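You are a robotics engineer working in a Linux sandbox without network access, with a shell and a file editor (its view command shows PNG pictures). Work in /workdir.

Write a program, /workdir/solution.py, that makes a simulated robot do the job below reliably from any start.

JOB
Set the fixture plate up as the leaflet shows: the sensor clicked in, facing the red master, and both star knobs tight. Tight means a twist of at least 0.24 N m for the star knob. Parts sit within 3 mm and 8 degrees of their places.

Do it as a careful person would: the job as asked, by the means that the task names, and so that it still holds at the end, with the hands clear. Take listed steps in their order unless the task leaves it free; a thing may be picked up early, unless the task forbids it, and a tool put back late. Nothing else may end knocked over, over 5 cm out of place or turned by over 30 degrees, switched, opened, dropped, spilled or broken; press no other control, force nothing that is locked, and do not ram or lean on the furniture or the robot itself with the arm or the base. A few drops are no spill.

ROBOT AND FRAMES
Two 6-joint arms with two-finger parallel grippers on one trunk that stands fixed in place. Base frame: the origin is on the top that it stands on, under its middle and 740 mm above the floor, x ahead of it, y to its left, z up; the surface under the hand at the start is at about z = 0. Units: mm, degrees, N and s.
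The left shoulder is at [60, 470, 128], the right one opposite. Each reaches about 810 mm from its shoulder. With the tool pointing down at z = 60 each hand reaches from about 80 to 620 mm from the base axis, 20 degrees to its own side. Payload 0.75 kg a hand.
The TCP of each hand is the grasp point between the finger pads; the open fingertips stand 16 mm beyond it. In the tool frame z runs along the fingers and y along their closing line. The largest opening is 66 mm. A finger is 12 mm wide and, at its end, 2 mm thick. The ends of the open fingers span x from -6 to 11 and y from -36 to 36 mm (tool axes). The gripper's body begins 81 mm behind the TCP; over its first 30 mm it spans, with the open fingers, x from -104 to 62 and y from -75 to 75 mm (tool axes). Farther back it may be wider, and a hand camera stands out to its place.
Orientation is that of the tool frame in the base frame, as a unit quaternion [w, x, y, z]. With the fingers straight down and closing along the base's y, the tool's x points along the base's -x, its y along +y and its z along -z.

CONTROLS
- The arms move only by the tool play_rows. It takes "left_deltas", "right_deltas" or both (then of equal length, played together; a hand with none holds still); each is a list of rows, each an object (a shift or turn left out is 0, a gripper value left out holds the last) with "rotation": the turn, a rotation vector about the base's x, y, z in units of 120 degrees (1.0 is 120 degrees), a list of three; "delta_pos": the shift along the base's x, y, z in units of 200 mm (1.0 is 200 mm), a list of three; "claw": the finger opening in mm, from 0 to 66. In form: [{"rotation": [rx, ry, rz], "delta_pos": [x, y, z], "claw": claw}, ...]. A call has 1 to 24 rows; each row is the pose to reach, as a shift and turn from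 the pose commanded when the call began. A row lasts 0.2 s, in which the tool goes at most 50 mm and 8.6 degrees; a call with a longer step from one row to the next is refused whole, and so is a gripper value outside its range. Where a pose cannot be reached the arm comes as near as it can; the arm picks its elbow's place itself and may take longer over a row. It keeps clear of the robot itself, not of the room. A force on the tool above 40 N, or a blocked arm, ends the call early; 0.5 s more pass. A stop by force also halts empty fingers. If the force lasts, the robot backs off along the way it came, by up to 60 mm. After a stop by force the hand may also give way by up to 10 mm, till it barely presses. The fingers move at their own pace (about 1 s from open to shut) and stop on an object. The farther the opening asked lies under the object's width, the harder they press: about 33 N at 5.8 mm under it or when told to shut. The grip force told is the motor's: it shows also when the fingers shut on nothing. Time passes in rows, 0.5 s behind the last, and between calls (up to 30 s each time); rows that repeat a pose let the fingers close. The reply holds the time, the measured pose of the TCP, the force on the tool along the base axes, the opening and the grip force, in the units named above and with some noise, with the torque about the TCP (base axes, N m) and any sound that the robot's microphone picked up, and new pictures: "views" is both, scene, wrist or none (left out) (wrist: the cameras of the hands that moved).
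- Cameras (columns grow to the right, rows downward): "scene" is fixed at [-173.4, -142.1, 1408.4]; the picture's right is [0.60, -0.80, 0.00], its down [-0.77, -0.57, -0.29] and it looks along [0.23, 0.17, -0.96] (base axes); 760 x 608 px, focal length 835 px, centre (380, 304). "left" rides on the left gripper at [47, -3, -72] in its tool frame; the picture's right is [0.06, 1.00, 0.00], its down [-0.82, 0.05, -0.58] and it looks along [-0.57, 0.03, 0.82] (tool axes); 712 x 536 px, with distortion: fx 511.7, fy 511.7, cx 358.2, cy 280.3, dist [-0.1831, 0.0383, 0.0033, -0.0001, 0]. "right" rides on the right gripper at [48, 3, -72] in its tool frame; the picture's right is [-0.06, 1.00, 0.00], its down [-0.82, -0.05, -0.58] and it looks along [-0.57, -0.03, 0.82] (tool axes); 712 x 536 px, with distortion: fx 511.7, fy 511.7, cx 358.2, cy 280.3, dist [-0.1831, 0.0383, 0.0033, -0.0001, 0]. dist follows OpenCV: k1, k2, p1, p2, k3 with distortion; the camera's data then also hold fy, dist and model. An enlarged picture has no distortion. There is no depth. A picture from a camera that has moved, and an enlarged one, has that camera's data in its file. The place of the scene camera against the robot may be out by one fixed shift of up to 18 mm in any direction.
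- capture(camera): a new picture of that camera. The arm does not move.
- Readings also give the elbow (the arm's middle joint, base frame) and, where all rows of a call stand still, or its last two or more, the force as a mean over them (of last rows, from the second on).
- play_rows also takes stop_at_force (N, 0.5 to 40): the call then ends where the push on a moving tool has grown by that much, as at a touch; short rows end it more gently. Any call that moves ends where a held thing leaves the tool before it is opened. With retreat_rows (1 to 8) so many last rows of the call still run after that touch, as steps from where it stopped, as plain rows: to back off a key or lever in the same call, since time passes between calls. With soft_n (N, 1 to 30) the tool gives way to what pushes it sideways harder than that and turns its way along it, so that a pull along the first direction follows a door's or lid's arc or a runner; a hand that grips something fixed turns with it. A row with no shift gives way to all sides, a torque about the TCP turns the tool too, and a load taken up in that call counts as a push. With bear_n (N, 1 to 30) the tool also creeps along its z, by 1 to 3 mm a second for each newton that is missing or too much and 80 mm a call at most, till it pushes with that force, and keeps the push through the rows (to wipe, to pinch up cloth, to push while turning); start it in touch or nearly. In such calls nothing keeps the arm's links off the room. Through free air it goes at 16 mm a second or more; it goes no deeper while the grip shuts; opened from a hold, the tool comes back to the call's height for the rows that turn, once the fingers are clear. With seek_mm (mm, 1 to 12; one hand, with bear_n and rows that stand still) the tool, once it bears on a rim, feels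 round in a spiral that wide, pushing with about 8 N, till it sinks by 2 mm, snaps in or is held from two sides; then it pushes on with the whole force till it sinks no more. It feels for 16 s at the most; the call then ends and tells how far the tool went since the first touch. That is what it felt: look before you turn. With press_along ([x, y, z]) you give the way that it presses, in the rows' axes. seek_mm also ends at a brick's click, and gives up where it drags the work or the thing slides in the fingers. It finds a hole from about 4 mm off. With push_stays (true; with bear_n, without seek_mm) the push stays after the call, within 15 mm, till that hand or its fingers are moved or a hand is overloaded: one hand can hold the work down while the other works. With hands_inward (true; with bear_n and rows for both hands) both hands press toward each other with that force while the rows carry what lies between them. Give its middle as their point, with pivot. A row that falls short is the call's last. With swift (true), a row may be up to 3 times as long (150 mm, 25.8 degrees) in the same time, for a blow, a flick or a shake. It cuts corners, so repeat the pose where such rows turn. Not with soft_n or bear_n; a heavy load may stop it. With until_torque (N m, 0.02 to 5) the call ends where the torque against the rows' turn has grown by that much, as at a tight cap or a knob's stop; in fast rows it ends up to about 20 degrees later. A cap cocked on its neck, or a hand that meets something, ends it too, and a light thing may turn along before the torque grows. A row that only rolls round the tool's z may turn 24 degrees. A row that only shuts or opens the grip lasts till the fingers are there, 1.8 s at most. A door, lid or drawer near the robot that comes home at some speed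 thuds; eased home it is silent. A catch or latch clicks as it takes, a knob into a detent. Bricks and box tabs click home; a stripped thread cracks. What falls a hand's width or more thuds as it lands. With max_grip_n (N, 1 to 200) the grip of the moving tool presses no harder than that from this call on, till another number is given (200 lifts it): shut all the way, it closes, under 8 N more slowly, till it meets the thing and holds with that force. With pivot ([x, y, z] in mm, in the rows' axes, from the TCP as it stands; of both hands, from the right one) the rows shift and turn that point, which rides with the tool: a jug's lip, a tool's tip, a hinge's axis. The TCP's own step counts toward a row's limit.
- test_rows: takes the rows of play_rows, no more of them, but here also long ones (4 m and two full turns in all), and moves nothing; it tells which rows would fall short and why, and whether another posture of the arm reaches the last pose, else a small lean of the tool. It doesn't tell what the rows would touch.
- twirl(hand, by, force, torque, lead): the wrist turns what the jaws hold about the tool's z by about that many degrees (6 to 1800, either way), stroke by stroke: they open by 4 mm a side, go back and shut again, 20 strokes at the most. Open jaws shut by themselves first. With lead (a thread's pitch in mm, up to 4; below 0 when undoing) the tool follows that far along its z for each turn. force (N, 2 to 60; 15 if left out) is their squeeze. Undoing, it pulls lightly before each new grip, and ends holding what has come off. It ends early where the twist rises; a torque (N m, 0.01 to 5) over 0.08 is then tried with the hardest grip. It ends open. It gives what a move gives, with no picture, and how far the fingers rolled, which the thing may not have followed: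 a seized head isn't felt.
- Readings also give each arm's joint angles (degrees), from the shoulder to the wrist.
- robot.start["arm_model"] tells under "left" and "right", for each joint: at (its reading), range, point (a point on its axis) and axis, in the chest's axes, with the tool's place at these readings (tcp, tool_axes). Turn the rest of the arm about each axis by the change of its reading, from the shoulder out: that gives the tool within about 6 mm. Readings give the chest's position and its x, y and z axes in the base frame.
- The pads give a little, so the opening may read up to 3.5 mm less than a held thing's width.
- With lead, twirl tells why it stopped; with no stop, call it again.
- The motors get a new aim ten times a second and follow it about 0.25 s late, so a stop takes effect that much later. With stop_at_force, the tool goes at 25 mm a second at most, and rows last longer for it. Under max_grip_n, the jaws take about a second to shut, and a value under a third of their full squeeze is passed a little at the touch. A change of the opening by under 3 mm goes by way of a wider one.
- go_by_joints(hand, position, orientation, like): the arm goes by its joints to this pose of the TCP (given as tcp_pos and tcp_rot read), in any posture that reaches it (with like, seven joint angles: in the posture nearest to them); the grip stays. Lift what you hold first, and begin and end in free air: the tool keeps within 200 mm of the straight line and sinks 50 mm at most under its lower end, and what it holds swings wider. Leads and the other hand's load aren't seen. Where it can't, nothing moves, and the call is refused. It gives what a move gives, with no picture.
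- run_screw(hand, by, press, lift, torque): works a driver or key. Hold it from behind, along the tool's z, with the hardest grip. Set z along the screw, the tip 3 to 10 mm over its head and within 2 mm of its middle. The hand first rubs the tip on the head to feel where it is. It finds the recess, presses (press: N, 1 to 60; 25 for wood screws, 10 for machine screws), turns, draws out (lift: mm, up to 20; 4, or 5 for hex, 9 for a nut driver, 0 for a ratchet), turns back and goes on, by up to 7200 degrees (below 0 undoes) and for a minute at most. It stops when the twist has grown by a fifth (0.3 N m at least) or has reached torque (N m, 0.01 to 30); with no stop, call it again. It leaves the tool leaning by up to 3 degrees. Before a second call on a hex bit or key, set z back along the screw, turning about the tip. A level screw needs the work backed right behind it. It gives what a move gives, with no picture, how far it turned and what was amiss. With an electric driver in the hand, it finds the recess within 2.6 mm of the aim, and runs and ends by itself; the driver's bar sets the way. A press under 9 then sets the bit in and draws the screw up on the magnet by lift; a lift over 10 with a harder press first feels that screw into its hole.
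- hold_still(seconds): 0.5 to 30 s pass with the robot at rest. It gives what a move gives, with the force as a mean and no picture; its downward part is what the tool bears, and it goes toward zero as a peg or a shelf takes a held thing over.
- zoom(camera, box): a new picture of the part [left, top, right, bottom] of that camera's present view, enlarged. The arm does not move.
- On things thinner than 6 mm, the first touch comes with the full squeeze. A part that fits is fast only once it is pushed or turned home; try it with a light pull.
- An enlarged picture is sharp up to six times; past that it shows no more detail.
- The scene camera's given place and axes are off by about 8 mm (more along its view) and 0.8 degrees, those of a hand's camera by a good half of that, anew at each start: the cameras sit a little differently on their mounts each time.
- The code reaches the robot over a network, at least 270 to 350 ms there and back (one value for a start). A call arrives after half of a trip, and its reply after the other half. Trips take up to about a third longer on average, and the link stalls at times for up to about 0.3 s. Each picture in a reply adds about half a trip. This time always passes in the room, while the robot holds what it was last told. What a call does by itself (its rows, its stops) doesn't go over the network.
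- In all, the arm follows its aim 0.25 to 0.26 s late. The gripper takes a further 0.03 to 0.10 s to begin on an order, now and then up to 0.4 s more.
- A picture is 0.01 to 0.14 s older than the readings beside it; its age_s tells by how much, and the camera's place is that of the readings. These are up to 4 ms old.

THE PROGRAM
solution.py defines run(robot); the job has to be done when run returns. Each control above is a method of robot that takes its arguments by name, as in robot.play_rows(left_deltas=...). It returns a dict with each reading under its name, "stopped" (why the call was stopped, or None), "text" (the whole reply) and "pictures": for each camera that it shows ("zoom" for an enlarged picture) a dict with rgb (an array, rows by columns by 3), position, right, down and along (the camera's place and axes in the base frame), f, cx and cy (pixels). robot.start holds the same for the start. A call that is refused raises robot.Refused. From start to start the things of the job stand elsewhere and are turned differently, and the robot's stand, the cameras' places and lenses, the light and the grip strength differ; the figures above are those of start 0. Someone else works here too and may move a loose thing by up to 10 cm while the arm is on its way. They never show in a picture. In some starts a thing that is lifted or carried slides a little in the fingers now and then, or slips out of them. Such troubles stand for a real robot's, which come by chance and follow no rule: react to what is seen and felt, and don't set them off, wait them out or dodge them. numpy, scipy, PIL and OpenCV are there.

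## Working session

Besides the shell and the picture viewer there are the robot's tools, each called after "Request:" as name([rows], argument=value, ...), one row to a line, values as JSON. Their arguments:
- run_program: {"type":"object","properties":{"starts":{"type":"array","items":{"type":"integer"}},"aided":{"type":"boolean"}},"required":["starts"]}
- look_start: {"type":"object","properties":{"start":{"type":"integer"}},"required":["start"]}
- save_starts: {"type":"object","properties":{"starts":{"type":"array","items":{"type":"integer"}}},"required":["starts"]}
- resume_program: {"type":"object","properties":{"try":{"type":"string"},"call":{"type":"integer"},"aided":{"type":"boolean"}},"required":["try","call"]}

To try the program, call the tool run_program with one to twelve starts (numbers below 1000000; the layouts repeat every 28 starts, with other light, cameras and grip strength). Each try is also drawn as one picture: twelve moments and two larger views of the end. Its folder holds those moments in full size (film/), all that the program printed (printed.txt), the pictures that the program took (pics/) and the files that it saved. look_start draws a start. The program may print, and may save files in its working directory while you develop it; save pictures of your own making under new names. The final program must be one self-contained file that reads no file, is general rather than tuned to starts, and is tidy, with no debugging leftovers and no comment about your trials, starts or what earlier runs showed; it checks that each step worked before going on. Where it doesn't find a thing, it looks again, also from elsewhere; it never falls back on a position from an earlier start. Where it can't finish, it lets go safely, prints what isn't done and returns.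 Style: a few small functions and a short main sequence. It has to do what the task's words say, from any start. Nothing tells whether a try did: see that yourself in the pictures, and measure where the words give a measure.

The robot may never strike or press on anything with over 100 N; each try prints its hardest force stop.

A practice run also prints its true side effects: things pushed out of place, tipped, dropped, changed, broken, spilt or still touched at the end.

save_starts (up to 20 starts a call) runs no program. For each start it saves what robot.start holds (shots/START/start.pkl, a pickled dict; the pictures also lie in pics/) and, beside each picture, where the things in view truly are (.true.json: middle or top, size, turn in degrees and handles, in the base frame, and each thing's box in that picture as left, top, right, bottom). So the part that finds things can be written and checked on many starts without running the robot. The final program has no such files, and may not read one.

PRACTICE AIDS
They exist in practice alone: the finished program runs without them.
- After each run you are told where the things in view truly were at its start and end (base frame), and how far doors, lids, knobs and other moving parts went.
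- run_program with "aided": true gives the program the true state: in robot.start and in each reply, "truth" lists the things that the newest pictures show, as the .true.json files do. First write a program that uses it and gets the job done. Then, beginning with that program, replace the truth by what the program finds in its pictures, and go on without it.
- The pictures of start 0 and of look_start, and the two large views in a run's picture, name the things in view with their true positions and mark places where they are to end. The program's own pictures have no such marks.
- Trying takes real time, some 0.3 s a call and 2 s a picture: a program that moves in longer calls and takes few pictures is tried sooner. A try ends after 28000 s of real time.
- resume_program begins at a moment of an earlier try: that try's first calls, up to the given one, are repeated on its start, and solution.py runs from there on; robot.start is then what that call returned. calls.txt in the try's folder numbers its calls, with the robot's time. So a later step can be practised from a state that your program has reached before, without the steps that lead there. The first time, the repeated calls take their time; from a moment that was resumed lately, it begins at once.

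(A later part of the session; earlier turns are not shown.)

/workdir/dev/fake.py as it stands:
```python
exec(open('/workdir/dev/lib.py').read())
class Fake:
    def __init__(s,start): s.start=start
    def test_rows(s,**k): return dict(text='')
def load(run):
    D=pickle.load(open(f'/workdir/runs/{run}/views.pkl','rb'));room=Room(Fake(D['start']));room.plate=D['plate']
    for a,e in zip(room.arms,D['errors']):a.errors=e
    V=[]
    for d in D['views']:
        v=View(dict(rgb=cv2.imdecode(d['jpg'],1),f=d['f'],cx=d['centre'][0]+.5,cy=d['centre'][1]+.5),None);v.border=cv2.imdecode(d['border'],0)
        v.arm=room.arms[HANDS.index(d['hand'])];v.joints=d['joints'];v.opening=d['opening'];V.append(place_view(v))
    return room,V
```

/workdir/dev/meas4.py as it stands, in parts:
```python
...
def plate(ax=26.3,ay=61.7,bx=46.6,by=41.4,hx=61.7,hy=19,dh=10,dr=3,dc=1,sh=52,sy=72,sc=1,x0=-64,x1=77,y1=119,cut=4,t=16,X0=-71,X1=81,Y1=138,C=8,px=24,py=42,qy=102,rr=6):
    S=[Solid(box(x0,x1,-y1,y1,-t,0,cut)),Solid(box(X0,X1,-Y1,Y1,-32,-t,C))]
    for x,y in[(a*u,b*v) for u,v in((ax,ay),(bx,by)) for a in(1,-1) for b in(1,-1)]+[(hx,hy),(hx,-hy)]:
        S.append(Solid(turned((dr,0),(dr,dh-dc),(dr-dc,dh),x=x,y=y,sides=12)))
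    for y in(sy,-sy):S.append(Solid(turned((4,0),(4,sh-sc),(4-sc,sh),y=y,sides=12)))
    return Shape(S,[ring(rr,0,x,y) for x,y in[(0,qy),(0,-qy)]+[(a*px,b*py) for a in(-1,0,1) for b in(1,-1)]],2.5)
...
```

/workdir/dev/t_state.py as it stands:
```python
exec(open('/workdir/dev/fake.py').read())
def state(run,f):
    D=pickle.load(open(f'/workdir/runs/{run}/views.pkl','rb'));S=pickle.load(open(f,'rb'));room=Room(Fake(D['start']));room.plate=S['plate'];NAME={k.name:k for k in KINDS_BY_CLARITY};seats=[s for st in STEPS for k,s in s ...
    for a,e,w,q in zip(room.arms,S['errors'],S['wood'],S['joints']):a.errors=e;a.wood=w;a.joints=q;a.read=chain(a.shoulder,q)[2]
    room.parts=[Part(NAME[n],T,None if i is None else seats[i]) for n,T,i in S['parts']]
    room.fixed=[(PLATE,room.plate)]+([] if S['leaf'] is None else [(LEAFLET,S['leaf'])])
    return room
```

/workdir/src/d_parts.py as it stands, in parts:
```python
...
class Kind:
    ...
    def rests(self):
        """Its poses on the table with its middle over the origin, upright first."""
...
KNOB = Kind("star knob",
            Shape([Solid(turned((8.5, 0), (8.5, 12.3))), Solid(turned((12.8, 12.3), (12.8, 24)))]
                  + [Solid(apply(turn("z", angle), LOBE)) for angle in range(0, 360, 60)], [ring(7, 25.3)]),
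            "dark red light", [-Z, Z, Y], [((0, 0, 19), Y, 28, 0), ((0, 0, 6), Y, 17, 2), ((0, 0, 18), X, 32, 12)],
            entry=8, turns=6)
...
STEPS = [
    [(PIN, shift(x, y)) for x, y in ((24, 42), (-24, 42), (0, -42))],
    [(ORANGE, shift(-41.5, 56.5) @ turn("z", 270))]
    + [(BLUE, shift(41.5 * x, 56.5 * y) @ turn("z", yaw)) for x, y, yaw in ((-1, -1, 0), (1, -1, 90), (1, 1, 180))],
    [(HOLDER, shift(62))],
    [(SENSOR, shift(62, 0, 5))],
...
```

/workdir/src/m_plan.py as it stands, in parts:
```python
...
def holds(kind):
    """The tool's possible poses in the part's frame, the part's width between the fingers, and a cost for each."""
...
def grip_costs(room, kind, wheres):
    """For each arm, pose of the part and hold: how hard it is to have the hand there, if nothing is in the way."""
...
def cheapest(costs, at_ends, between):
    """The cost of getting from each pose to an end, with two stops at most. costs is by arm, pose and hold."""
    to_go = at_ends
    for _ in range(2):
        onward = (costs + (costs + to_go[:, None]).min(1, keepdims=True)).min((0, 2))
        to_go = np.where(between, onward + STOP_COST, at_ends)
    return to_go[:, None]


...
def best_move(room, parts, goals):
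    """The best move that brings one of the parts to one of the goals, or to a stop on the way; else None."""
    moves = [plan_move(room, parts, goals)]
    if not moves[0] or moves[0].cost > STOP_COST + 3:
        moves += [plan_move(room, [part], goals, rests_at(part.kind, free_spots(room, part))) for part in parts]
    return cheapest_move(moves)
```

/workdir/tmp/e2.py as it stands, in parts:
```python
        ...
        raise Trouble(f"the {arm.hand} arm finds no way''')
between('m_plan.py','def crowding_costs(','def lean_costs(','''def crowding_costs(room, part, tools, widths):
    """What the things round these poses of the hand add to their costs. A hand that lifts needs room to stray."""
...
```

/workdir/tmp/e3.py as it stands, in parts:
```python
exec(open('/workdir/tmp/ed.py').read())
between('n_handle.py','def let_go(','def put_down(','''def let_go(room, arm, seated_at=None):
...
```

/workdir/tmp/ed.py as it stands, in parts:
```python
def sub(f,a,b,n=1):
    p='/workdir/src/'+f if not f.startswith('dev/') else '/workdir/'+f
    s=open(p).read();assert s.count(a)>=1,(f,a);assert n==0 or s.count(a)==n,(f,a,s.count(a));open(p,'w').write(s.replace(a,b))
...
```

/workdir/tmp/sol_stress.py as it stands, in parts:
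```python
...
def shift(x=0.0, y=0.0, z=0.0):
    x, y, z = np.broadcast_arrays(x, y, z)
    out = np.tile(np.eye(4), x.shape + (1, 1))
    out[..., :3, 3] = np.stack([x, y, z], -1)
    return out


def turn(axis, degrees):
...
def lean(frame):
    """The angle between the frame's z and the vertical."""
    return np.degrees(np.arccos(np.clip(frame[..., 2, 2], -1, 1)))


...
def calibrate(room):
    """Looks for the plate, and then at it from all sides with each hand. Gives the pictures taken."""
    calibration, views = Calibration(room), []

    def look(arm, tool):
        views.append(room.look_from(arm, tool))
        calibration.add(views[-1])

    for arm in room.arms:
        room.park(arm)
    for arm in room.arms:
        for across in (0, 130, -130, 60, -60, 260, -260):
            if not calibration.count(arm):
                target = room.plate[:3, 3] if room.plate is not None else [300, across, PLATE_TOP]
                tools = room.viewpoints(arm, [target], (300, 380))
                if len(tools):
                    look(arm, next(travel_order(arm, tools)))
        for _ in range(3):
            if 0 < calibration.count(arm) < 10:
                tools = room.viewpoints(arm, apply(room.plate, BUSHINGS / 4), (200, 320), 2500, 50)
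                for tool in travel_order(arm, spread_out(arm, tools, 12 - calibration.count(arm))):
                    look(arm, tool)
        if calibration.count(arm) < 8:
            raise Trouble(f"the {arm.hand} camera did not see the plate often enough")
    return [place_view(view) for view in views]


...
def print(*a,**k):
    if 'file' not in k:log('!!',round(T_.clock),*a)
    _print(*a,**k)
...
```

Request:
run_program(starts=[158,186,141,143,145,149,150,151,152,155,156,159])

```text
start 158: the program ran to its end; ended at 1914 s after 961 calls; force stops 0; side effects: none; picture: runs/027_start158/film.png
truly, at the start (base frame, mm): rest pin middle [119.0, 283.0, 12.0], turned -114.0 degrees; rest pin middle [248.0, 265.0, 12.0], turned 138.0 degrees; rest pin middle [316.0, 236.0, 12.0], turned -44.0 degrees; heel post middle [72.0, 166.0, 27.0], turned -147.0 degrees; heel post middle [473.0, 312.0, 27.0], turned -35.0 degrees; orange corner locator middle [460.0, 424.0, 12.0], turned -11.0 degrees; blue corner locator middle [132.0, -60.0, 12.0], turned -49.0 degrees; blue corner locator middle [226.0, 545.0, 12.0], turned -69.0 degrees; blue corner locator middle [332.0, 255.0, 12.0], turned -32.0 degrees; sensor holder middle [275.0, 319.0, 14.0], turned -5.0 degrees; setting master middle [286.0, -330.0, 26.0], turned -23.0 degrees; clamp strap middle [352.0, -11.0, 6.0], turned -97.0 degrees; clamp strap middle [368.0, 98.0, 6.0], turned -50.0 degrees; part sensor middle [268.0, 457.0, 21.0], turned 3.0 degrees; star knob middle [28.0, -279.0, 13.0], turned 22.0 degrees; star knob middle [158.0, -166.0, 13.0], turned -116.0 degrees
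truly, at the end (base frame, mm): heel post middle [250.0, -52.0, 48.0], turned 121.0 degrees; heel post middle [250.0, 152.0, 48.0], turned -13.0 degrees; orange corner locator middle [213.0, 101.0, 44.0], turned -91.0 degrees; blue corner locator middle [287.0, -2.0, 44.0], turned 90.0 degrees; blue corner locator middle [287.0, 102.0, 44.0], turned 179.0 degrees; blue corner locator middle [213.0, -2.0, 44.0], turned 0.0 degrees; sensor holder middle [312.0, 50.0, 46.0], turned -90.0 degrees; setting master middle [249.0, 49.0, 70.0], turned -90.0 degrees; clamp strap middle [249.0, -24.0, 70.0], turned 93.0 degrees; clamp strap middle [251.0, 123.0, 70.0], turned -90.0 degrees; part sensor middle [312.0, 50.0, 59.0], turned -90.0 degrees; star knob middle [250.0, 122.0, 88.0], turned 109.0 degrees; star knob middle [250.0, -22.0, 88.0], turned 90.0 degrees; pin rack middle [180.0, 340.0, 9.0], turned -90.0 degrees
Step 7: no arm could bring a clamp strap to its seat from where it was.
The fixture is set up.

start 186: the program ran to its end; ended at 1773 s after 957 calls; force stops 0; side effects: none; picture: runs/027_start186/film.png
truly, at the start (base frame, mm): rest pin middle [119.0, 283.0, 12.0], turned -114.0 degrees; rest pin middle [248.0, 265.0, 12.0], turned 138.0 degrees; rest pin middle [316.0, 236.0, 12.0], turned -44.0 degrees; heel post middle [72.0, 166.0, 27.0], turned -147.0 degrees; heel post middle [473.0, 312.0, 27.0], turned -35.0 degrees; orange corner locator middle [460.0, 424.0, 12.0], turned -11.0 degrees; blue corner locator middle [132.0, -60.0, 12.0], turned -49.0 degrees; blue corner locator middle [226.0, 545.0, 12.0], turned -69.0 degrees; blue corner locator middle [332.0, 255.0, 12.0], turned -32.0 degrees; sensor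 holder middle [275.0, 319.0, 14.0], turned -5.0 degrees; setting master middle [286.0, -330.0, 26.0], turned -23.0 degrees; clamp strap middle [352.0, -11.0, 6.0], turned -97.0 degrees; clamp strap middle [368.0, 98.0, 6.0], turned -50.0 degrees; part sensor middle [268.0, 457.0, 21.0], turned 3.0 degrees; star knob middle [28.0, -279.0, 13.0], turned 22.0 degrees; star knob middle [158.0, -166.0, 13.0], turned -116.0 degrees
truly, at the end (base frame, mm): heel post middle [250.0, -52.0, 48.0], turned 123.0 degrees; heel post middle [250.0, 152.0, 48.0], turned -15.0 degrees; orange corner locator middle [214.0, 102.0, 44.0], turned -89.0 degrees; blue corner locator middle [213.0, -1.0, 44.0], turned 0.0 degrees; blue corner locator middle [287.0, 102.0, 44.0], turned 179.0 degrees; blue corner locator middle [287.0, -2.0, 44.0], turned 90.0 degrees; sensor holder middle [312.0, 50.0, 46.0], turned -90.0 degrees; setting master middle [250.0, 51.0, 70.0], turned -90.0 degrees; clamp strap middle [251.0, -23.0, 70.0], turned 90.0 degrees; clamp strap middle [250.0, 124.0, 70.0], turned -89.0 degrees; part sensor middle [312.0, 50.0, 59.0], turned -90.0 degrees; star knob middle [250.0, -22.0, 88.0], turned -122.0 degrees; star knob middle [250.0, 122.0, 88.0], turned -11.0 degrees; pin rack middle [180.0, 340.0, 9.0], turned -90.0 degrees
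Step 7: no arm could bring a clamp strap to its seat from where it was.
The fixture is set up.

start 141: the program ran to its end; ended at 1636 s after 853 calls; force stops 0; side effects: none; picture: runs/027_start141/film.png
truly, at the start (base frame, mm): rest pin middle [312.0, 152.0, 12.0], turned -72.0 degrees; rest pin middle [302.0, 235.0, 12.0], turned -27.0 degrees; rest pin middle [311.0, 114.0, 12.0], turned 123.0 degrees; heel post middle [176.0, 192.0, 27.0], turned -150.0 degrees; heel post middle [407.0, 317.0, 27.0], turned -117.0 degrees; orange corner locator middle [358.0, 203.0, 12.0], turned -88.0 degrees; blue corner locator middle [430.0, 171.0, 12.0], turned 92.0 degrees; blue corner locator middle [173.0, 301.0, 12.0], turned 97.0 degrees; blue corner locator middle [161.0, -57.0, 12.0], turned -136.0 degrees; sensor holder middle [250.0, 368.0, 14.0], turned 128.0 degrees; setting master middle [351.0, -465.0, 26.0], turned -40.0 degrees; clamp strap middle [249.0, -324.0, 6.0], turned -92.0 degrees; clamp strap middle [152.0, -265.0, 6.0], turned -50.0 degrees; part sensor middle [145.0, 99.0, 21.0], turned -124.0 degrees; star knob middle [194.0, -191.0, 13.0], turned -70.0 degrees; star knob middle [391.0, -249.0, 13.0], turned -28.0 degrees
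truly, at the end (base frame, mm): heel post middle [300.0, -202.0, 48.0], turned -124.0 degrees; heel post middle [300.0, 2.0, 48.0], turned -15.0 degrees; orange corner locator middle [264.0, -49.0, 44.0], turned -89.0 degrees; blue corner locator middle [337.0, -48.0, 44.0], turned 180.0 degrees; blue corner locator middle [337.0, -151.0, 44.0], turned 90.0 degrees; blue corner locator middle [263.0, -151.0, 44.0], turned 0.0 degrees; sensor holder middle [362.0, -100.0, 46.0], turned -90.0 degrees; setting master middle [301.0, -99.0, 70.0], turned -90.0 degrees; clamp strap middle [300.0, -25.0, 70.0], turned -90.0 degrees; clamp strap middle [300.0, -173.0, 70.0], turned 90.0 degrees; part sensor middle [362.0, -100.0, 59.0], turned -90.0 degrees; star knob middle [300.0, -172.0, 88.0], turned 101.0 degrees; star knob middle [300.0, -28.0, 88.0], turned 50.0 degrees; pin rack middle [230.0, 190.0, 9.0], turned -90.0 degrees
The fixture is set up.

start 143: the program ran to its end; ended at 1778 s after 920 calls; force stops 0; side effects: none; picture: runs/027_start143/film.png
truly, at the start (base frame, mm): rest pin middle [409.0, 198.0, 12.0], turned -130.0 degrees; rest pin middle [153.0, 55.0, 12.0], turned -104.0 degrees; heel post middle [242.0, 211.0, 12.0], turned 7.0 degrees; heel post middle [205.0, 112.0, 27.0], turned 118.0 degrees; orange corner locator middle [105.0, 78.0, 12.0], turned -142.0 degrees; blue corner locator middle [459.0, 5.0, 12.0], turned 124.0 degrees; blue corner locator middle [342.0, 323.0, 12.0], turned 137.0 degrees; blue corner locator middle [405.0, 483.0, 12.0], turned 119.0 degrees; sensor holder middle [76.0, 325.0, 14.0], turned -33.0 degrees; setting master middle [523.0, -201.0, 26.0], turned 144.0 degrees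; clamp strap middle [268.0, -131.0, 6.0], turned 6.0 degrees; clamp strap middle [223.0, -319.0, 6.0], turned -96.0 degrees; part sensor middle [294.0, 210.0, 21.0], turned -95.0 degrees; star knob middle [394.0, -151.0, 13.0], turned 51.0 degrees; star knob middle [26.0, -238.0, 13.0], turned -101.0 degrees; pin rack middle [241.0, 339.0, 9.0], turned -87.0 degrees
truly, at the end (base frame, mm): heel post middle [300.0, -52.0, 48.0], turned 120.0 degrees; heel post middle [300.0, 152.0, 48.0], turned -152.0 degrees; orange corner locator middle [264.0, 102.0, 44.0], turned -89.0 degrees; blue corner locator middle [337.0, 102.0, 44.0], turned -180.0 degrees; blue corner locator middle [337.0, -1.0, 44.0], turned 90.0 degrees; blue corner locator middle [263.0, -1.0, 44.0], turned 0.0 degrees; sensor holder middle [362.0, 50.0, 46.0], turned -90.0 degrees; setting master middle [301.0, 51.0, 70.0], turned -90.0 degrees; clamp strap middle [300.0, -23.0, 70.0], turned 91.0 degrees; clamp strap middle [300.0, 125.0, 70.0], turned -90.0 degrees; part sensor middle [362.0, 50.0, 59.0], turned -90.0 degrees; star knob middle [300.0, 122.0, 88.0], turned 173.0 degrees; star knob middle [300.0, -22.0, 88.0], turned 116.0 degrees; pin rack middle [241.0, 341.0, 9.0], turned -87.0 degrees
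Looking round: the right arm finds no way to [-108.   31.  248.].
The fixture is set up.

start 145: the program ran to its end; ended at 2100 s after 1091 calls; force stops 0; side effects: none; picture: runs/027_start145/film.png
truly, at the start (base frame, mm): rest pin middle [290.0, 129.0, 12.0], turned -8.0 degrees; rest pin middle [426.0, 76.0, 12.0], turned 77.0 degrees; rest pin middle [167.0, -116.0, 12.0], turned -100.0 degrees; heel post middle [222.0, 71.0, 13.0], turned 50.0 degrees; heel post middle [282.0, 286.0, 27.0], turned 65.0 degrees; orange corner locator middle [150.0, -3.0, 12.0], turned -35.0 degrees; blue corner locator middle [422.0, -107.0, 12.0], turned 69.0 degrees; blue corner locator middle [420.0, 152.0, 12.0], turned -8.0 degrees; blue corner locator middle [435.0, 22.0, 12.0], turned 165.0 degrees; sensor holder middle [124.0, 340.0, 14.0], turned -95.0 degrees; setting master middle [410.0, -331.0, 26.0], turned -28.0 degrees; clamp strap middle [245.0, -474.0, 6.0], turned -29.0 degrees; clamp strap middle [275.0, -300.0, 6.0], turned 152.0 degrees; part sensor middle [304.0, 93.0, 21.0], turned -91.0 degrees; star knob middle [176.0, -335.0, 13.0], turned 34.0 degrees; star knob middle [117.0, -169.0, 13.0], turned 174.0 degrees
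truly, at the end (base frame, mm): heel post middle [300.0, -202.0, 48.0], turned -125.0 degrees; heel post middle [300.0, 2.0, 48.0], turned 161.0 degrees; orange corner locator middle [263.0, -48.0, 44.0], turned -90.0 degrees; blue corner locator middle [337.0, -152.0, 44.0], turned 90.0 degrees; blue corner locator middle [263.0, -152.0, 44.0], turned 0.0 degrees; blue corner locator middle [337.0, -48.0, 44.0], turned 180.0 degrees; sensor holder middle [362.0, -100.0, 46.0], turned -90.0 degrees; setting master middle [299.0, -101.0, 70.0], turned -90.0 degrees; clamp strap middle [300.0, -173.0, 70.0], turned 89.0 degrees; clamp strap middle [299.0, -27.0, 70.0], turned -90.0 degrees; part sensor middle [362.0, -100.0, 59.0], turned -90.0 degrees; star knob middle [300.0, -172.0, 88.0], turned -145.0 degrees; star knob middle [300.0, -28.0, 88.0], turned 53.0 degrees; pin rack middle [230.0, 192.0, 9.0], turned -90.0 degrees
Step 2: the orange corner locator is not seen where it was.
Step 3: the sensor holder has left the left hand.
Step 3: the sensor holder has slid too far in the fingers.
Step 7: the clamp strap has left the right hand.
Step 7: no arm could bring a clamp strap to its seat from where it was.
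Step 7: no arm could bring a clamp strap to its seat from where it was.
The fixture is set up.

start 149: the program ran to its end; ended at 1659 s after 840 calls; force stops 0; side effects: none; picture: runs/027_start149/film.png
truly, at the start (base frame, mm): rest pin middle [82.0, 338.0, 12.0], turned 99.0 degrees; rest pin middle [376.0, 234.0, 12.0], turned 93.0 degrees; rest pin middle [118.0, 310.0, 12.0], turned 6.0 degrees; heel post middle [417.0, 326.0, 27.0], turned -80.0 degrees; heel post middle [218.0, 57.0, 27.0], turned 45.0 degrees; orange corner locator middle [55.0, 220.0, 12.0], turned -142.0 degrees; blue corner locator middle [330.0, 215.0, 12.0], turned 179.0 degrees; blue corner locator middle [418.0, 168.0, 12.0], turned -152.0 degrees; blue corner locator middle [300.0, 336.0, 12.0], turned 60.0 degrees; sensor holder middle [438.0, -52.0, 14.0], turned -16.0 degrees; setting master middle [215.0, -379.0, 26.0], turned -130.0 degrees; clamp strap middle [129.0, 18.0, 6.0], turned -129.0 degrees; clamp strap middle [404.0, -249.0, 6.0], turned 58.0 degrees; part sensor middle [124.0, 142.0, 21.0], turned 102.0 degrees; star knob middle [455.0, -110.0, 13.0], turned 59.0 degrees; star knob middle [260.0, -219.0, 13.0], turned 89.0 degrees
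truly, at the end (base frame, mm): heel post middle [300.0, 102.0, 48.0], turned 12.0 degrees; heel post middle [300.0, -102.0, 48.0], turned 135.0 degrees; orange corner locator middle [263.0, 52.0, 44.0], turned -90.0 degrees; blue corner locator middle [337.0, 52.0, 44.0], turned -180.0 degrees; blue corner locator middle [337.0, -52.0, 44.0], turned 90.0 degrees; blue corner locator middle [264.0, -52.0, 44.0], turned 0.0 degrees; sensor holder middle [362.0, 0.0, 46.0], turned -90.0 degrees; setting master middle [301.0, 1.0, 70.0], turned -90.0 degrees; clamp strap middle [300.0, -73.0, 70.0], turned 90.0 degrees; clamp strap middle [300.0, 73.0, 70.0], turned -90.0 degrees; part sensor middle [362.0, 0.0, 59.0], turned -89.0 degrees; star knob middle [300.0, -72.0, 88.0], turned -125.0 degrees; star knob middle [300.0, 72.0, 88.0], turned 167.0 degrees; pin rack middle [230.0, 290.0, 9.0], turned -90.0 degrees
The fixture is set up.

start 150: the program ran to its end; ended at 1894 s after 993 calls; force stops 0; side effects: none; picture: runs/027_start150/film.png
truly, at the start (base frame, mm): rest pin middle [144.0, 301.0, 12.0], turned 74.0 degrees; rest pin middle [133.0, -38.0, 12.0], turned 105.0 degrees; rest pin middle [208.0, 147.0, 12.0], turned -16.0 degrees; heel post middle [488.0, 397.0, 27.0], turned 119.0 degrees; heel post middle [102.0, 75.0, 27.0], turned 102.0 degrees; orange corner locator middle [393.0, 225.0, 12.0], turned 90.0 degrees; blue corner locator middle [324.0, 186.0, 12.0], turned -42.0 degrees; blue corner locator middle [49.0, 166.0, 12.0], turned -136.0 degrees; blue corner locator middle [364.0, 500.0, 12.0], turned -142.0 degrees; sensor holder middle [313.0, 266.0, 14.0], turned -21.0 degrees; setting master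 middle [414.0, -255.0, 26.0], turned -171.0 degrees; clamp strap middle [268.0, -190.0, 6.0], turned 116.0 degrees; clamp strap middle [298.0, -359.0, 6.0], turned -88.0 degrees; part sensor middle [133.0, 239.0, 21.0], turned 158.0 degrees; star knob middle [94.0, -270.0, 13.0], turned 128.0 degrees; star knob middle [460.0, -39.0, 13.0], turned -22.0 degrees
truly, at the end (base frame, mm): heel post middle [300.0, 102.0, 48.0], turned -150.0 degrees; heel post middle [300.0, -101.0, 48.0], turned -166.0 degrees; orange corner locator middle [263.0, 52.0, 44.0], turned -89.0 degrees; blue corner locator middle [336.0, -52.0, 44.0], turned 90.0 degrees; blue corner locator middle [337.0, 52.0, 44.0], turned 180.0 degrees; blue corner locator middle [263.0, -52.0, 44.0], turned 0.0 degrees; sensor holder middle [362.0, 0.0, 46.0], turned -90.0 degrees; setting master middle [300.0, 1.0, 70.0], turned -90.0 degrees; clamp strap middle [300.0, 75.0, 70.0], turned -91.0 degrees; clamp strap middle [300.0, -73.0, 70.0], turned 90.0 degrees; part sensor middle [362.0, 0.0, 59.0], turned -90.0 degrees; star knob middle [300.0, -72.0, 88.0], turned -14.0 degrees; star knob middle [300.0, 72.0, 88.0], turned 49.0 degrees; pin rack middle [230.0, 290.0, 9.0], turned -90.0 degrees
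Step 1: the rest pin is not seen where it was.
Step 1: the fingers shut to 0.1 mm on the rest pin.
Step 7: the clamp strap has slid too far in the fingers.
The fixture is set up.

start 151: the program ran to its end; ended at 1790 s after 906 calls; force stops 0; side effects: none; picture: runs/027_start151/film.png
truly, at the start (base frame, mm): rest pin middle [78.0, 236.0, 12.0], turned -87.0 degrees; rest pin middle [128.0, 79.0, 12.0], turned -177.0 degrees; rest pin middle [335.0, 586.0, 12.0], turned 24.0 degrees; heel post middle [68.0, 296.0, 27.0], turned 121.0 degrees; heel post middle [249.0, 476.0, 27.0], turned -29.0 degrees; orange corner locator middle [52.0, 97.0, 12.0], turned 98.0 degrees; blue corner locator middle [352.0, 209.0, 12.0], turned 125.0 degrees; blue corner locator middle [272.0, 413.0, 12.0], turned -34.0 degrees; blue corner locator middle [136.0, 207.0, 12.0], turned 142.0 degrees; sensor holder middle [350.0, 319.0, 14.0], turned 35.0 degrees; setting master middle [360.0, -116.0, 26.0], turned -103.0 degrees; clamp strap middle [129.0, -21.0, 6.0], turned 134.0 degrees; clamp strap middle [248.0, -108.0, 6.0], turned 87.0 degrees; part sensor middle [357.0, 69.0, 21.0], turned 96.0 degrees; star knob middle [150.0, -131.0, 13.0], turned -23.0 degrees; star knob middle [22.0, -202.0, 13.0], turned -158.0 degrees
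truly, at the end (base frame, mm): heel post middle [250.0, -2.0, 48.0], turned -63.0 degrees; heel post middle [250.0, 202.0, 48.0], turned 62.0 degrees; orange corner locator middle [214.0, 152.0, 44.0], turned -89.0 degrees; blue corner locator middle [287.0, 152.0, 44.0], turned -180.0 degrees; blue corner locator middle [287.0, 48.0, 44.0], turned 90.0 degrees; blue corner locator middle [214.0, 48.0, 44.0], turned 0.0 degrees; sensor holder middle [312.0, 100.0, 46.0], turned -90.0 degrees; setting master middle [251.0, 101.0, 70.0], turned -90.0 degrees; clamp strap middle [250.0, 173.0, 70.0], turned -90.0 degrees; clamp strap middle [250.0, 26.0, 70.0], turned 90.0 degrees; part sensor middle [312.0, 100.0, 59.0], turned -90.0 degrees; star knob middle [250.0, 28.0, 88.0], turned 176.0 degrees; star knob middle [250.0, 172.0, 88.0], turned 27.0 degrees; pin rack middle [180.0, 390.0, 9.0], turned -90.0 degrees; leaflet middle [555.0, 141.0, 133.0], turned -89.0 degrees
Step 1: the rest pin is not seen where it was.
Step 1: the left arm finds no way to [ 80. -60.  55.].
The fixture is set up.

start 152: the program ran to its end; ended at 1572 s after 852 calls; force stops 0; side effects: none; picture: runs/027_start152/film.png
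truly, at the start (base frame, mm): rest pin middle [107.0, 286.0, 12.0], turned -176.0 degrees; rest pin middle [140.0, 53.0, 12.0], turned -121.0 degrees; rest pin middle [458.0, 340.0, 12.0], turned -110.0 degrees; heel post middle [289.0, 313.0, 27.0], turned -95.0 degrees; heel post middle [116.0, 172.0, 27.0], turned 126.0 degrees; orange corner locator middle [409.0, 1.0, 12.0], turned 102.0 degrees; blue corner locator middle [202.0, 112.0, 12.0], turned -143.0 degrees; blue corner locator middle [401.0, 470.0, 12.0], turned -26.0 degrees; blue corner locator middle [322.0, 208.0, 12.0], turned 86.0 degrees; sensor holder middle [397.0, 347.0, 14.0], turned 84.0 degrees; setting master middle [102.0, -247.0, 26.0], turned -93.0 degrees; clamp strap middle [175.0, -363.0, 6.0], turned -147.0 degrees; clamp strap middle [146.0, -20.0, 6.0], turned -48.0 degrees; part sensor middle [165.0, 309.0, 21.0], turned -131.0 degrees; star knob middle [261.0, -188.0, 13.0], turned -125.0 degrees; star knob middle [395.0, -165.0, 13.0], turned 6.0 degrees
truly, at the end (base frame, mm): heel post middle [300.0, 102.0, 48.0], turned -9.0 degrees; heel post middle [300.0, -102.0, 48.0], turned -138.0 degrees; orange corner locator middle [264.0, 52.0, 44.0], turned -89.0 degrees; blue corner locator middle [337.0, -52.0, 44.0], turned 90.0 degrees; blue corner locator middle [264.0, -52.0, 44.0], turned 0.0 degrees; blue corner locator middle [337.0, 52.0, 44.0], turned -180.0 degrees; sensor holder middle [362.0, 0.0, 46.0], turned -90.0 degrees; setting master middle [301.0, 1.0, 70.0], turned -90.0 degrees; clamp strap middle [301.0, -73.0, 70.0], turned 90.0 degrees; clamp strap middle [300.0, 74.0, 70.0], turned -90.0 degrees; part sensor middle [362.0, 0.0, 59.0], turned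 -89.0 degrees; star knob middle [300.0, 72.0, 88.0], turned -9.0 degrees; star knob middle [300.0, -72.0, 88.0], turned 113.0 degrees; pin rack middle [230.0, 290.0, 9.0], turned -90.0 degrees
The fixture is set up.

start 155: the program ran to its end; ended at 1685 s after 851 calls; force stops 0; side effects: none; picture: runs/027_start155/film.png
truly, at the start (base frame, mm): rest pin middle [442.0, 441.0, 12.0], turned 179.0 degrees; rest pin middle [239.0, 324.0, 12.0], turned 151.0 degrees; rest pin middle [112.0, 283.0, 12.0], turned 179.0 degrees; heel post middle [258.0, 268.0, 27.0], turned 44.0 degrees; heel post middle [460.0, 341.0, 27.0], turned 100.0 degrees; orange corner locator middle [356.0, 231.0, 12.0], turned 120.0 degrees; blue corner locator middle [94.0, 147.0, 12.0], turned -96.0 degrees; blue corner locator middle [46.0, 287.0, 12.0], turned 69.0 degrees; blue corner locator middle [396.0, 341.0, 12.0], turned -109.0 degrees; sensor holder middle [372.0, 67.0, 14.0], turned -143.0 degrees; setting master middle [83.0, -295.0, 26.0], turned 49.0 degrees; clamp strap middle [138.0, -4.0, 6.0], turned 70.0 degrees; clamp strap middle [293.0, -154.0, 6.0], turned -91.0 degrees; part sensor middle [336.0, 435.0, 21.0], turned -111.0 degrees; star knob middle [207.0, -122.0, 13.0], turned -42.0 degrees; star knob middle [305.0, -276.0, 13.0], turned 126.0 degrees
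truly, at the end (base frame, mm): heel post middle [250.0, -52.0, 48.0], turned -46.0 degrees; heel post middle [250.0, 152.0, 48.0], turned -169.0 degrees; orange corner locator middle [214.0, 101.0, 44.0], turned -90.0 degrees; blue corner locator middle [214.0, -2.0, 44.0], turned 0.0 degrees; blue corner locator middle [287.0, -2.0, 44.0], turned 90.0 degrees; blue corner locator middle [287.0, 101.0, 44.0], turned 180.0 degrees; sensor holder middle [312.0, 50.0, 46.0], turned -90.0 degrees; setting master middle [250.0, 50.0, 70.0], turned -90.0 degrees; clamp strap middle [250.0, 124.0, 70.0], turned -90.0 degrees; clamp strap middle [250.0, -23.0, 70.0], turned 90.0 degrees; part sensor middle [312.0, 50.0, 59.0], turned -90.0 degrees; star knob middle [250.0, -22.0, 88.0], turned 116.0 degrees; star knob middle [250.0, 122.0, 88.0], turned -132.0 degrees; pin rack middle [180.0, 340.0, 9.0], turned -90.0 degrees
Step 6: the master is not seen where it was.
The fixture is set up.

start 156: the program ran to its end; ended at 1808 s after 952 calls; force stops 0; side effects: none; picture: runs/027_start156/film.png
truly, at the start (base frame, mm): rest pin middle [394.0, 164.0, 12.0], turned -12.0 degrees; rest pin middle [453.0, 424.0, 12.0], turned -147.0 degrees; rest pin middle [431.0, 180.0, 12.0], turned 50.0 degrees; heel post middle [367.0, 248.0, 27.0], turned -78.0 degrees; heel post middle [150.0, 167.0, 27.0], turned -127.0 degrees; orange corner locator middle [400.0, -133.0, 12.0], turned 151.0 degrees; blue corner locator middle [90.0, 12.0, 12.0], turned -95.0 degrees; blue corner locator middle [298.0, 457.0, 12.0], turned 136.0 degrees; blue corner locator middle [75.0, 250.0, 12.0], turned -37.0 degrees; sensor holder middle [320.0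, 370.0, 14.0], turned 21.0 degrees; setting master middle [400.0, -265.0, 26.0], turned -112.0 degrees; clamp strap middle [408.0, -434.0, 6.0], turned 40.0 degrees; clamp strap middle [192.0, -286.0, 6.0], turned -7.0 degrees; part sensor middle [162.0, 324.0, 21.0], turned 93.0 degrees; star knob middle [168.0, -76.0, 13.0], turned 128.0 degrees; star knob middle [142.0, -177.0, 13.0], turned -97.0 degrees
truly, at the end (base frame, mm): heel post middle [300.0, -102.0, 48.0], turned 15.0 degrees; heel post middle [300.0, 102.0, 48.0], turned -36.0 degrees; orange corner locator middle [264.0, 52.0, 44.0], turned -89.0 degrees; blue corner locator middle [336.0, -52.0, 44.0], turned 90.0 degrees; blue corner locator middle [337.0, 52.0, 44.0], turned 180.0 degrees; blue corner locator middle [263.0, -52.0, 44.0], turned 0.0 degrees; sensor holder middle [362.0, 0.0, 46.0], turned -90.0 degrees; setting master middle [300.0, 1.0, 70.0], turned -90.0 degrees; clamp strap middle [300.0, -74.0, 70.0], turned 90.0 degrees; clamp strap middle [301.0, 75.0, 70.0], turned -90.0 degrees; part sensor middle [362.0, 0.0, 59.0], turned -90.0 degrees; star knob middle [300.0, -72.0, 88.0], turned -13.0 degrees; star knob middle [300.0, 72.0, 88.0], turned -18.0 degrees; pin rack middle [230.0, 290.0, 9.0], turned -90.0 degrees
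The fixture is set up.

start 159: the program ran to its end; ended at 2206 s after 1070 calls; force stops 0; side effects: none; picture: runs/027_start159/film.png
truly, at the start (base frame, mm): rest pin middle [93.0, -15.0, 12.0], turned -112.0 degrees; rest pin middle [392.0, 236.0, 12.0], turned -62.0 degrees; rest pin middle [88.0, 40.0, 12.0], turned 64.0 degrees; heel post middle [265.0, 27.0, 27.0], turned -162.0 degrees; heel post middle [316.0, 156.0, 27.0], turned -74.0 degrees; orange corner locator middle [62.0, 184.0, 12.0], turned -110.0 degrees; blue corner locator middle [351.0, 300.0, 12.0], turned -103.0 degrees; blue corner locator middle [412.0, 89.0, 12.0], turned 119.0 degrees; blue corner locator middle [387.0, -108.0, 12.0], turned -11.0 degrees; sensor holder middle [231.0, 314.0, 14.0], turned -80.0 degrees; setting master middle [129.0, -330.0, 26.0], turned -50.0 degrees; clamp strap middle [139.0, -134.0, 6.0], turned 37.0 degrees; clamp strap middle [316.0, -496.0, 6.0], turned -154.0 degrees; part sensor middle [349.0, 111.0, 21.0], turned -139.0 degrees; star knob middle [213.0, -512.0, 13.0], turned -63.0 degrees; star knob middle [12.0, -110.0, 13.0], turned 25.0 degrees
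truly, at the end (base frame, mm): heel post middle [250.0, -48.0, 48.0], turned -72.0 degrees; heel post middle [250.0, -252.0, 48.0], turned -33.0 degrees; orange corner locator middle [213.0, -98.0, 44.0], turned -90.0 degrees; blue corner locator middle [287.0, -202.0, 44.0], turned 90.0 degrees; blue corner locator middle [287.0, -98.0, 44.0], turned -180.0 degrees; blue corner locator middle [213.0, -202.0, 44.0], turned 0.0 degrees; sensor holder middle [312.0, -150.0, 46.0], turned -90.0 degrees; setting master middle [249.0, -151.0, 70.0], turned -90.0 degrees; clamp strap middle [250.0, -75.0, 70.0], turned -90.0 degrees; clamp strap middle [250.0, -224.0, 70.0], turned 90.0 degrees; part sensor middle [312.0, -150.0, 59.0], turned -90.0 degrees; star knob middle [250.0, -222.0, 88.0], turned 158.0 degrees; star knob middle [250.0, -78.0, 88.0], turned 108.0 degrees
Step 1: the right arm finds no way to [89. 44. 86.].
Step 2: the orange corner locator is not seen where it was.
Step 2: the left arm finds no way to [196. -97.  88.].
The fixture is set up.
```

```bash
cd /workdir; cp -r src tmp/src_v7; for i in 1 $(seq 6 45); do [ -f tmp/st/$i.txt ] && (echo -n "$i: "; uniq -c tmp/st/$i.txt | tail -6 | sed 's/^ *1 //; s/^ *//; s/The fixture is set up./OK/; s/seed.*moves, //' | cut -c1-110 | tr '\n' '|'; echo); done; pgrep -fc stress.py
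```

```text
1: Step 7: no arm could bring a clamp strap to its seat from where it was.|OK|costs [15, 21, 23, 46]|
6: OK|costs [6, 21, 23, 29]|
7: OK|costs [8, 8, 9, 9]|
8: Step 7: no arm could bring a clamp strap to its seat from where it was.|OK|costs [3, 7, 7, 8]|
9: OK|costs [8, 10, 10, 19]|
10: OK|costs [6, 6, 7, 14]|
11: OK|costs [5, 6, 10, 20]|
12: 9 Step 8: no arm could bring a star knob to its seat from where it was.|Stopped: too much has gone wrong.|Not done: star knob.|costs [3, 5, 16, 39]|
13: OK|costs [19, 29, 29, 48]|
14: 2 Step 4: no arm could bring a sensor to its seat from where it was.|Step 7: no arm could bring a clamp strap to its seat from where it was.|OK|costs [25, 29, 36, 61]|
15: OK|costs [5, 10, 25, 25]|
16: OK|costs [24, 29, 46, 64]|
17: OK|costs [8, 8, 9, 9]|
18: OK|costs [6, 16, 41, 49]|
19: OK|costs [8, 8, 19, 42]|
20: OK|costs [5, 7, 22, 43]|
21: OK|costs [20, 26, 27, 41]|
22: Step 4: the left arm finds no way to [368.  60. 111.].|Step 4: the left arm finds no way to [168.  -2.  67.].|OK|costs [4, 5, 6, 7]|
23: 3 Step 7: no arm could bring a clamp strap to its seat from where it was.|OK|costs [4, 4, 6, 9]|
24: OK|costs [6, 7, 8, 22]|
25: OK|costs [7, 18, 41, 49]|
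26: OK|costs [17, 22, 25, 48]|
27: Step 2: the left arm finds no way to [116.  -6.  44.].|OK|costs [8, 8, 8, 8]|
28: 
29: 
5
```

```bash
cd /workdir && grep -E "^==|^!!|drag_clear|^identify|put_aside" runs/027_start145/log.txt | sed -n '12,60p' | cut -c1-150; for r in 159 151; do echo "# $r"; grep -B7 -A3 "finds no way" runs/027_start$r/log.txt | grep -v "alike\|may True\|sight" | cut -c1-230; done
```

```text
== 846 sensor holder left STOP 9.71 [120.8 342.6 0.0] 0 > [120.0 0.0 0.0] 0 tilt 15 15 w 24
!! 869 Step 3: the sensor holder has left the left hand.
identify 3 881 2 views 1 s holder[159.0 285.9 12.0]90
== 898 sensor holder left STOP 25.18 [145.9 281.8 12.0] 90 > [120.0 0.0 0.0] 0 tilt 37 52 w 50
!! 929 Step 3: the sensor holder has slid too far in the fingers.
put_aside
== 961 sensor holder right STOP 21.14 [57.3 -95.8 12.0] 90 > [70.0 -90.0 0.0] 0 tilt 52 38 w 50
== 1018 sensor holder right final 1.49 [69.7 -90.5 0.0] 0 > [361.0 -95.7 32.0] 0 tilt 0 0 w 24
== 1094 sensor right final 7.00 [301.8 97.0 0.0] 0 > [361.0 -95.7 37.0] 0 tilt 15 15 w 13
== 1155 heel post left final 0.05 [278.9 289.9 11.0] 0 > [298.5 5.9 32.0] 0 tilt 0 0 w 18
== 1222 heel post left STOP 20.92 [212.2 87.1 18.4] 108 > [160.0 50.0 43.0] 180 tilt 27 45 w 18
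== 1274 heel post right final 0.05 [159.8 49.3 11.0] 0 > [299.6 -198.1 32.0] 0 tilt 0 0 w 18
== 1336 master right final 0.05 [410.7 -326.0 0.0] 0 > [299.0 -96.1 44.0] 0 tilt 0 0 w 28
== 1414 clamp strap right final 2.09 [273.4 -295.7 0.0] 0 > [298.7 -24.1 64.0] 0 tilt 0 0 w 22
== 1479 clamp strap right final 2.19 [248.4 -471.2 0.0] 0 > [299.4 -168.1 64.0] 0 tilt 0 0 w 22
!! 1506 Step 7: the clamp strap has left the right hand.
identify 4 1526 2 views 1 s strap[264.4 -404.0 11.0]90
== 1526 star knob right STOP 0.41 [176.4 -332.0 0.0] 0 > [110.0 0.0 0.0] 0 tilt 0 0 w 28
drag_clear
!! 1600 Step 7: no arm could bring a clamp strap to its seat from where it was.
identify 5 1626 2 views 1 s strap[263.3 -374.1 11.0]90
drag_clear
!! 1664 Step 7: no arm could bring a clamp strap to its seat from where it was.
identify 6 1677 2 views 1 s strap[255.1 -362.1 6.0]0
== 1677 clamp strap right final 2.09 [256.8 -361.2 0.0] 0 > [299.4 -168.1 64.0] 0 tilt 0 0 w 22
== 1752 star knob right final 0.05 [116.1 -166.2 0.0] 0 > [298.7 -24.1 76.0] 0 tilt 0 0 w 28
== 1906 star knob right final 0.05 [110.2 0.3 0.0] 0 > [299.4 -168.1 76.0] 0 tilt 0 0 w 28
!! 2099 The fixture is set up.
# 159
identify 1 245 44 views 41 s pin[92.7 -13.3 12.0]0 pin[88.1 42.0 12.0]0 pin NONE locator[63.1 185.5 12.0]0 locator[386.2 -108.0 12.0]0 locator[353.2 300.1 12.0]0 locator[411.4 89.6 12.0]0 holder[232.2 315.3 13.7]0 sensor[349.0 111
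identify 2 392 66 views 8 s pin NONE
== 392 rest pin right final 2.42 [88.1 42.0 12.0] 0 > [248.4 -191.0 32.0] 0 tilt 0 0 w 16
!! 392 Step 1: the right arm finds no way to [89. 44. 86.].
identify 3 557 25 views 3 s pin[393.7 235.3 12.0]0
== 594 rest pin right final 2.42 [88.1 42.0 12.0] 0 > [248.4 -191.0 32.0] 0 tilt 0 0 w 16
--
  creep [-0.6 -0.2 0.7] [0.1 -0.1 0.0]
  withdraw 4.80 [0.5 0.3 -0.6]
  took 33.20 33.20
!! 888 Step 2: the left arm finds no way to [196. -97.  88.].
put_aside
  creep [0.5 0.3 -1.1] [-0.8 -0.2 0.0]
# 151
== 466 rest pin left STOP 52.91 [174.5 171.6 12.0] 180 > [80.0 -60.0 12.0] 180 tilt 15 15 w 8
  creep [0.5 0.2 -1.1] [-0.5 0.1 -0.1]
  withdraw 3.40 [0.0 0.8 -0.4]
  took 6.30 6.30
!! 488 Step 1: the left arm finds no way to [ 80. -60.  55.].
put_aside
  creep [0.3 0.1 -0.1] [0.2 -0.0 -0.0]
```

```bash
cd /workdir && ps -eo pid,etime,time,cmd | grep "stress.py [0-9]" | grep -v "sh -c\|grep"; for i in 12 26 27 28 29; do tail -n1 tmp/stress_$i/log.txt | cut -c1-150; done; grep "plan_drag\|^== .*knob" tmp/stress_12/log.txt | cut -c1-150 | head; ls -l --time-style=+%T tmp/st | awk '{print $6,$7}' | sort | tail -12 | tr '\n' ' '
```

```text
end 1333 s sim 800 calls 453 s real 171 cpu
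end 1335 s sim 799 calls 191 s real 165 cpu
end 1435 s sim 840 calls 221 s real 181 cpu
  check_seated 0.70 100 [0.0 -0.0 0.0] [0.0 0.0 -0.0] #0
  withdraw 0.00 [0.0 0.0 0.0]
== 916 star knob right final 0.05 [508.7 -366.4 0.0] 0 > [305.6 -13.9 76.0] 0 tilt 0 0 w 28
plan_drag star knob [462.2 32.7 12.0] 180.00 0.73
plan_drag star knob [441.0 53.9 12.0] 180.00 0.73
plan_drag star knob [441.0 83.9 12.0] 180.00 0.00
plan_drag star knob [441.0 113.9 12.0] 180.00 0.00
plan_drag star knob [441.0 83.9 12.0] 180.00 0.00
plan_drag star knob [441.0 113.9 12.0] 180.00 0.00
plan_drag star knob [441.0 83.9 12.0] 180.00 0.00
plan_drag star knob [441.0 113.9 12.0] 180.00 0.73
plan_drag star knob [441.0 143.9 12.0] 180.00 0.73
04:54:23 18.txt 04:56:47 19.txt 04:57:07 20.txt 04:59:02 21.txt 05:00:15 22.txt 05:00:30 23.txt 05:02:37 25.txt 05:03:04 24.txt 05:05:49 26.txt 05:05:50 28.txt 05:06:48 27.txt 05:06:48 29.txt 
```

```bash
cd /workdir && cat > tmp/t_knob.py <<'EOF'
exec(open('/workdir/dev/t_state.py').read())
import glob,time
room=state('027_start141',sorted(glob.glob('/workdir/runs/027_start141/s*.pkl'))[-1])
is_barred=lambda *a:False
part=[p for p in room.parts if p.kind is KNOB and p.seat is None][0]
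goal=[room.plate@s for k,s in STEPS[-1] if not any(p.seat is s for p in room.parts)]
poses,widths,_=holds(KNOB)
ang=np.degrees(np.arctan2(np.cross(poses[:,:3,1],[0,0,-1.])[:,None,:]@poses[:,:3,2:3],-poses[:,2:3,2:3])).ravel()
for ri,rest in enumerate(KNOB.rests):
    W=np.array([shift(x,y)@turn('z',a)@rest for x,y in((300,-330),(150,-200),(450,-300),(110,0)) for a in range(0,360,22)])[:,None]@KNOB.symmetries
    c=grip_costs(room,KNOB,W.reshape(-1,4,4)).min((0,1))
    print(ri,{w:sorted({int(round(a)) for a in ang[np.isfinite(c)&(widths==w)]}) for w in (17,28,32)})
for xy in((300,-330),(150,-200),(450,-300),(441,84),(200,300)):
    part.pose=shift(*xy)@KNOB.rests[1];t=time.time();m=best_move(room,[part],goal);print(xy,m and (round(m.cost),m.width,m.end[:3,3].round(),lean(m.end)),round(time.time()-t))
EOF
export OMP_NUM_THREADS=1 OPENBLAS_NUM_THREADS=1; python3 tmp/t_knob.py
```

```text
0 {17: [], 28: [-53, -45, -38, -30, -22, -15, -8, 0, 7, 15, 23, 30, 38, 45, 53], 32: [-53, -45, -38, -30, -22, -15, -8, 0, 7, 15, 23, 30, 38, 45, 53]}
1 {17: [-173, -165, -158, -150, -142, -135, -128, 165, 172, 180], 28: [-173, -165, -158, -150, -142, -135, -128, 172, 180], 32: [-173, -165, -158, -150, -142, -135, -128, 165, 172, 180]}
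2 {17: [], 28: [], 32: [-142, -135, -128, -120, -112, -105, -98, -90, -83, -75, -67, -60, -53, -45, -38, 38, 45, 53, 60, 68, 75, 82, 90, 98, 105, 112, 120, 128, 135, 142]}
(300, -330) (61, np.int64(32), array([ 329., -325.,   14.]), np.float64(89.99999999999999)) 13
(150, -200) (61, np.int64(32), array([ 329., -325.,   14.]), np.float64(89.99999999999999)) 15
(450, -300) None 8
(441, 84) (63, np.int64(32), array([85., 71., 14.]), np.float64(89.99999999999999)) 19
(200, 300) (70, np.int64(32), array([85., 71., 14.]), np.float64(89.99999999999999)) 20
```

```bash
cd /workdir && python3 - <<'EOF'
exec(open('/workdir/tmp/ed.py').read())
sub('m_plan.py','with two stops at most. costs is by arm, pose and hold','with three stops at most. costs is by arm, pose and hold')
sub('m_plan.py','''    for _ in range(2):
        onward''','''    for _ in range(3):
        onward''')
EOF
export OMP_NUM_THREADS=1 OPENBLAS_NUM_THREADS=1; dev/build.sh dev/trace.py; python3 tmp/t_knob.py | tail -5; for i in $(seq 28 45); do [ -s tmp/st/$i.txt ] && (echo -n "$i: "; uniq -c tmp/st/$i.txt | tail -6 | sed 's/^ *1 //; s/^ *//; s/The fixture is set up./OK/; s/seed.*moves, //' | cut -c1-110 | tr '\n' '|'; echo); done
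```

```text
(300, -330) (61, np.int64(32), array([ 329., -325.,   14.]), np.float64(89.99999999999999)) 15
(150, -200) (61, np.int64(32), array([ 329., -325.,   14.]), np.float64(89.99999999999999)) 15
(450, -300) (71, np.int64(17), array([ 340., -330.,   24.]), np.float64(180.0)) 20
(441, 84) (63, np.int64(32), array([85., 71., 14.]), np.float64(89.99999999999999)) 17
(200, 300) (70, np.int64(32), array([85., 71., 14.]), np.float64(89.99999999999999)) 21
29: OK|costs [10, 18, 28, 51]|
```

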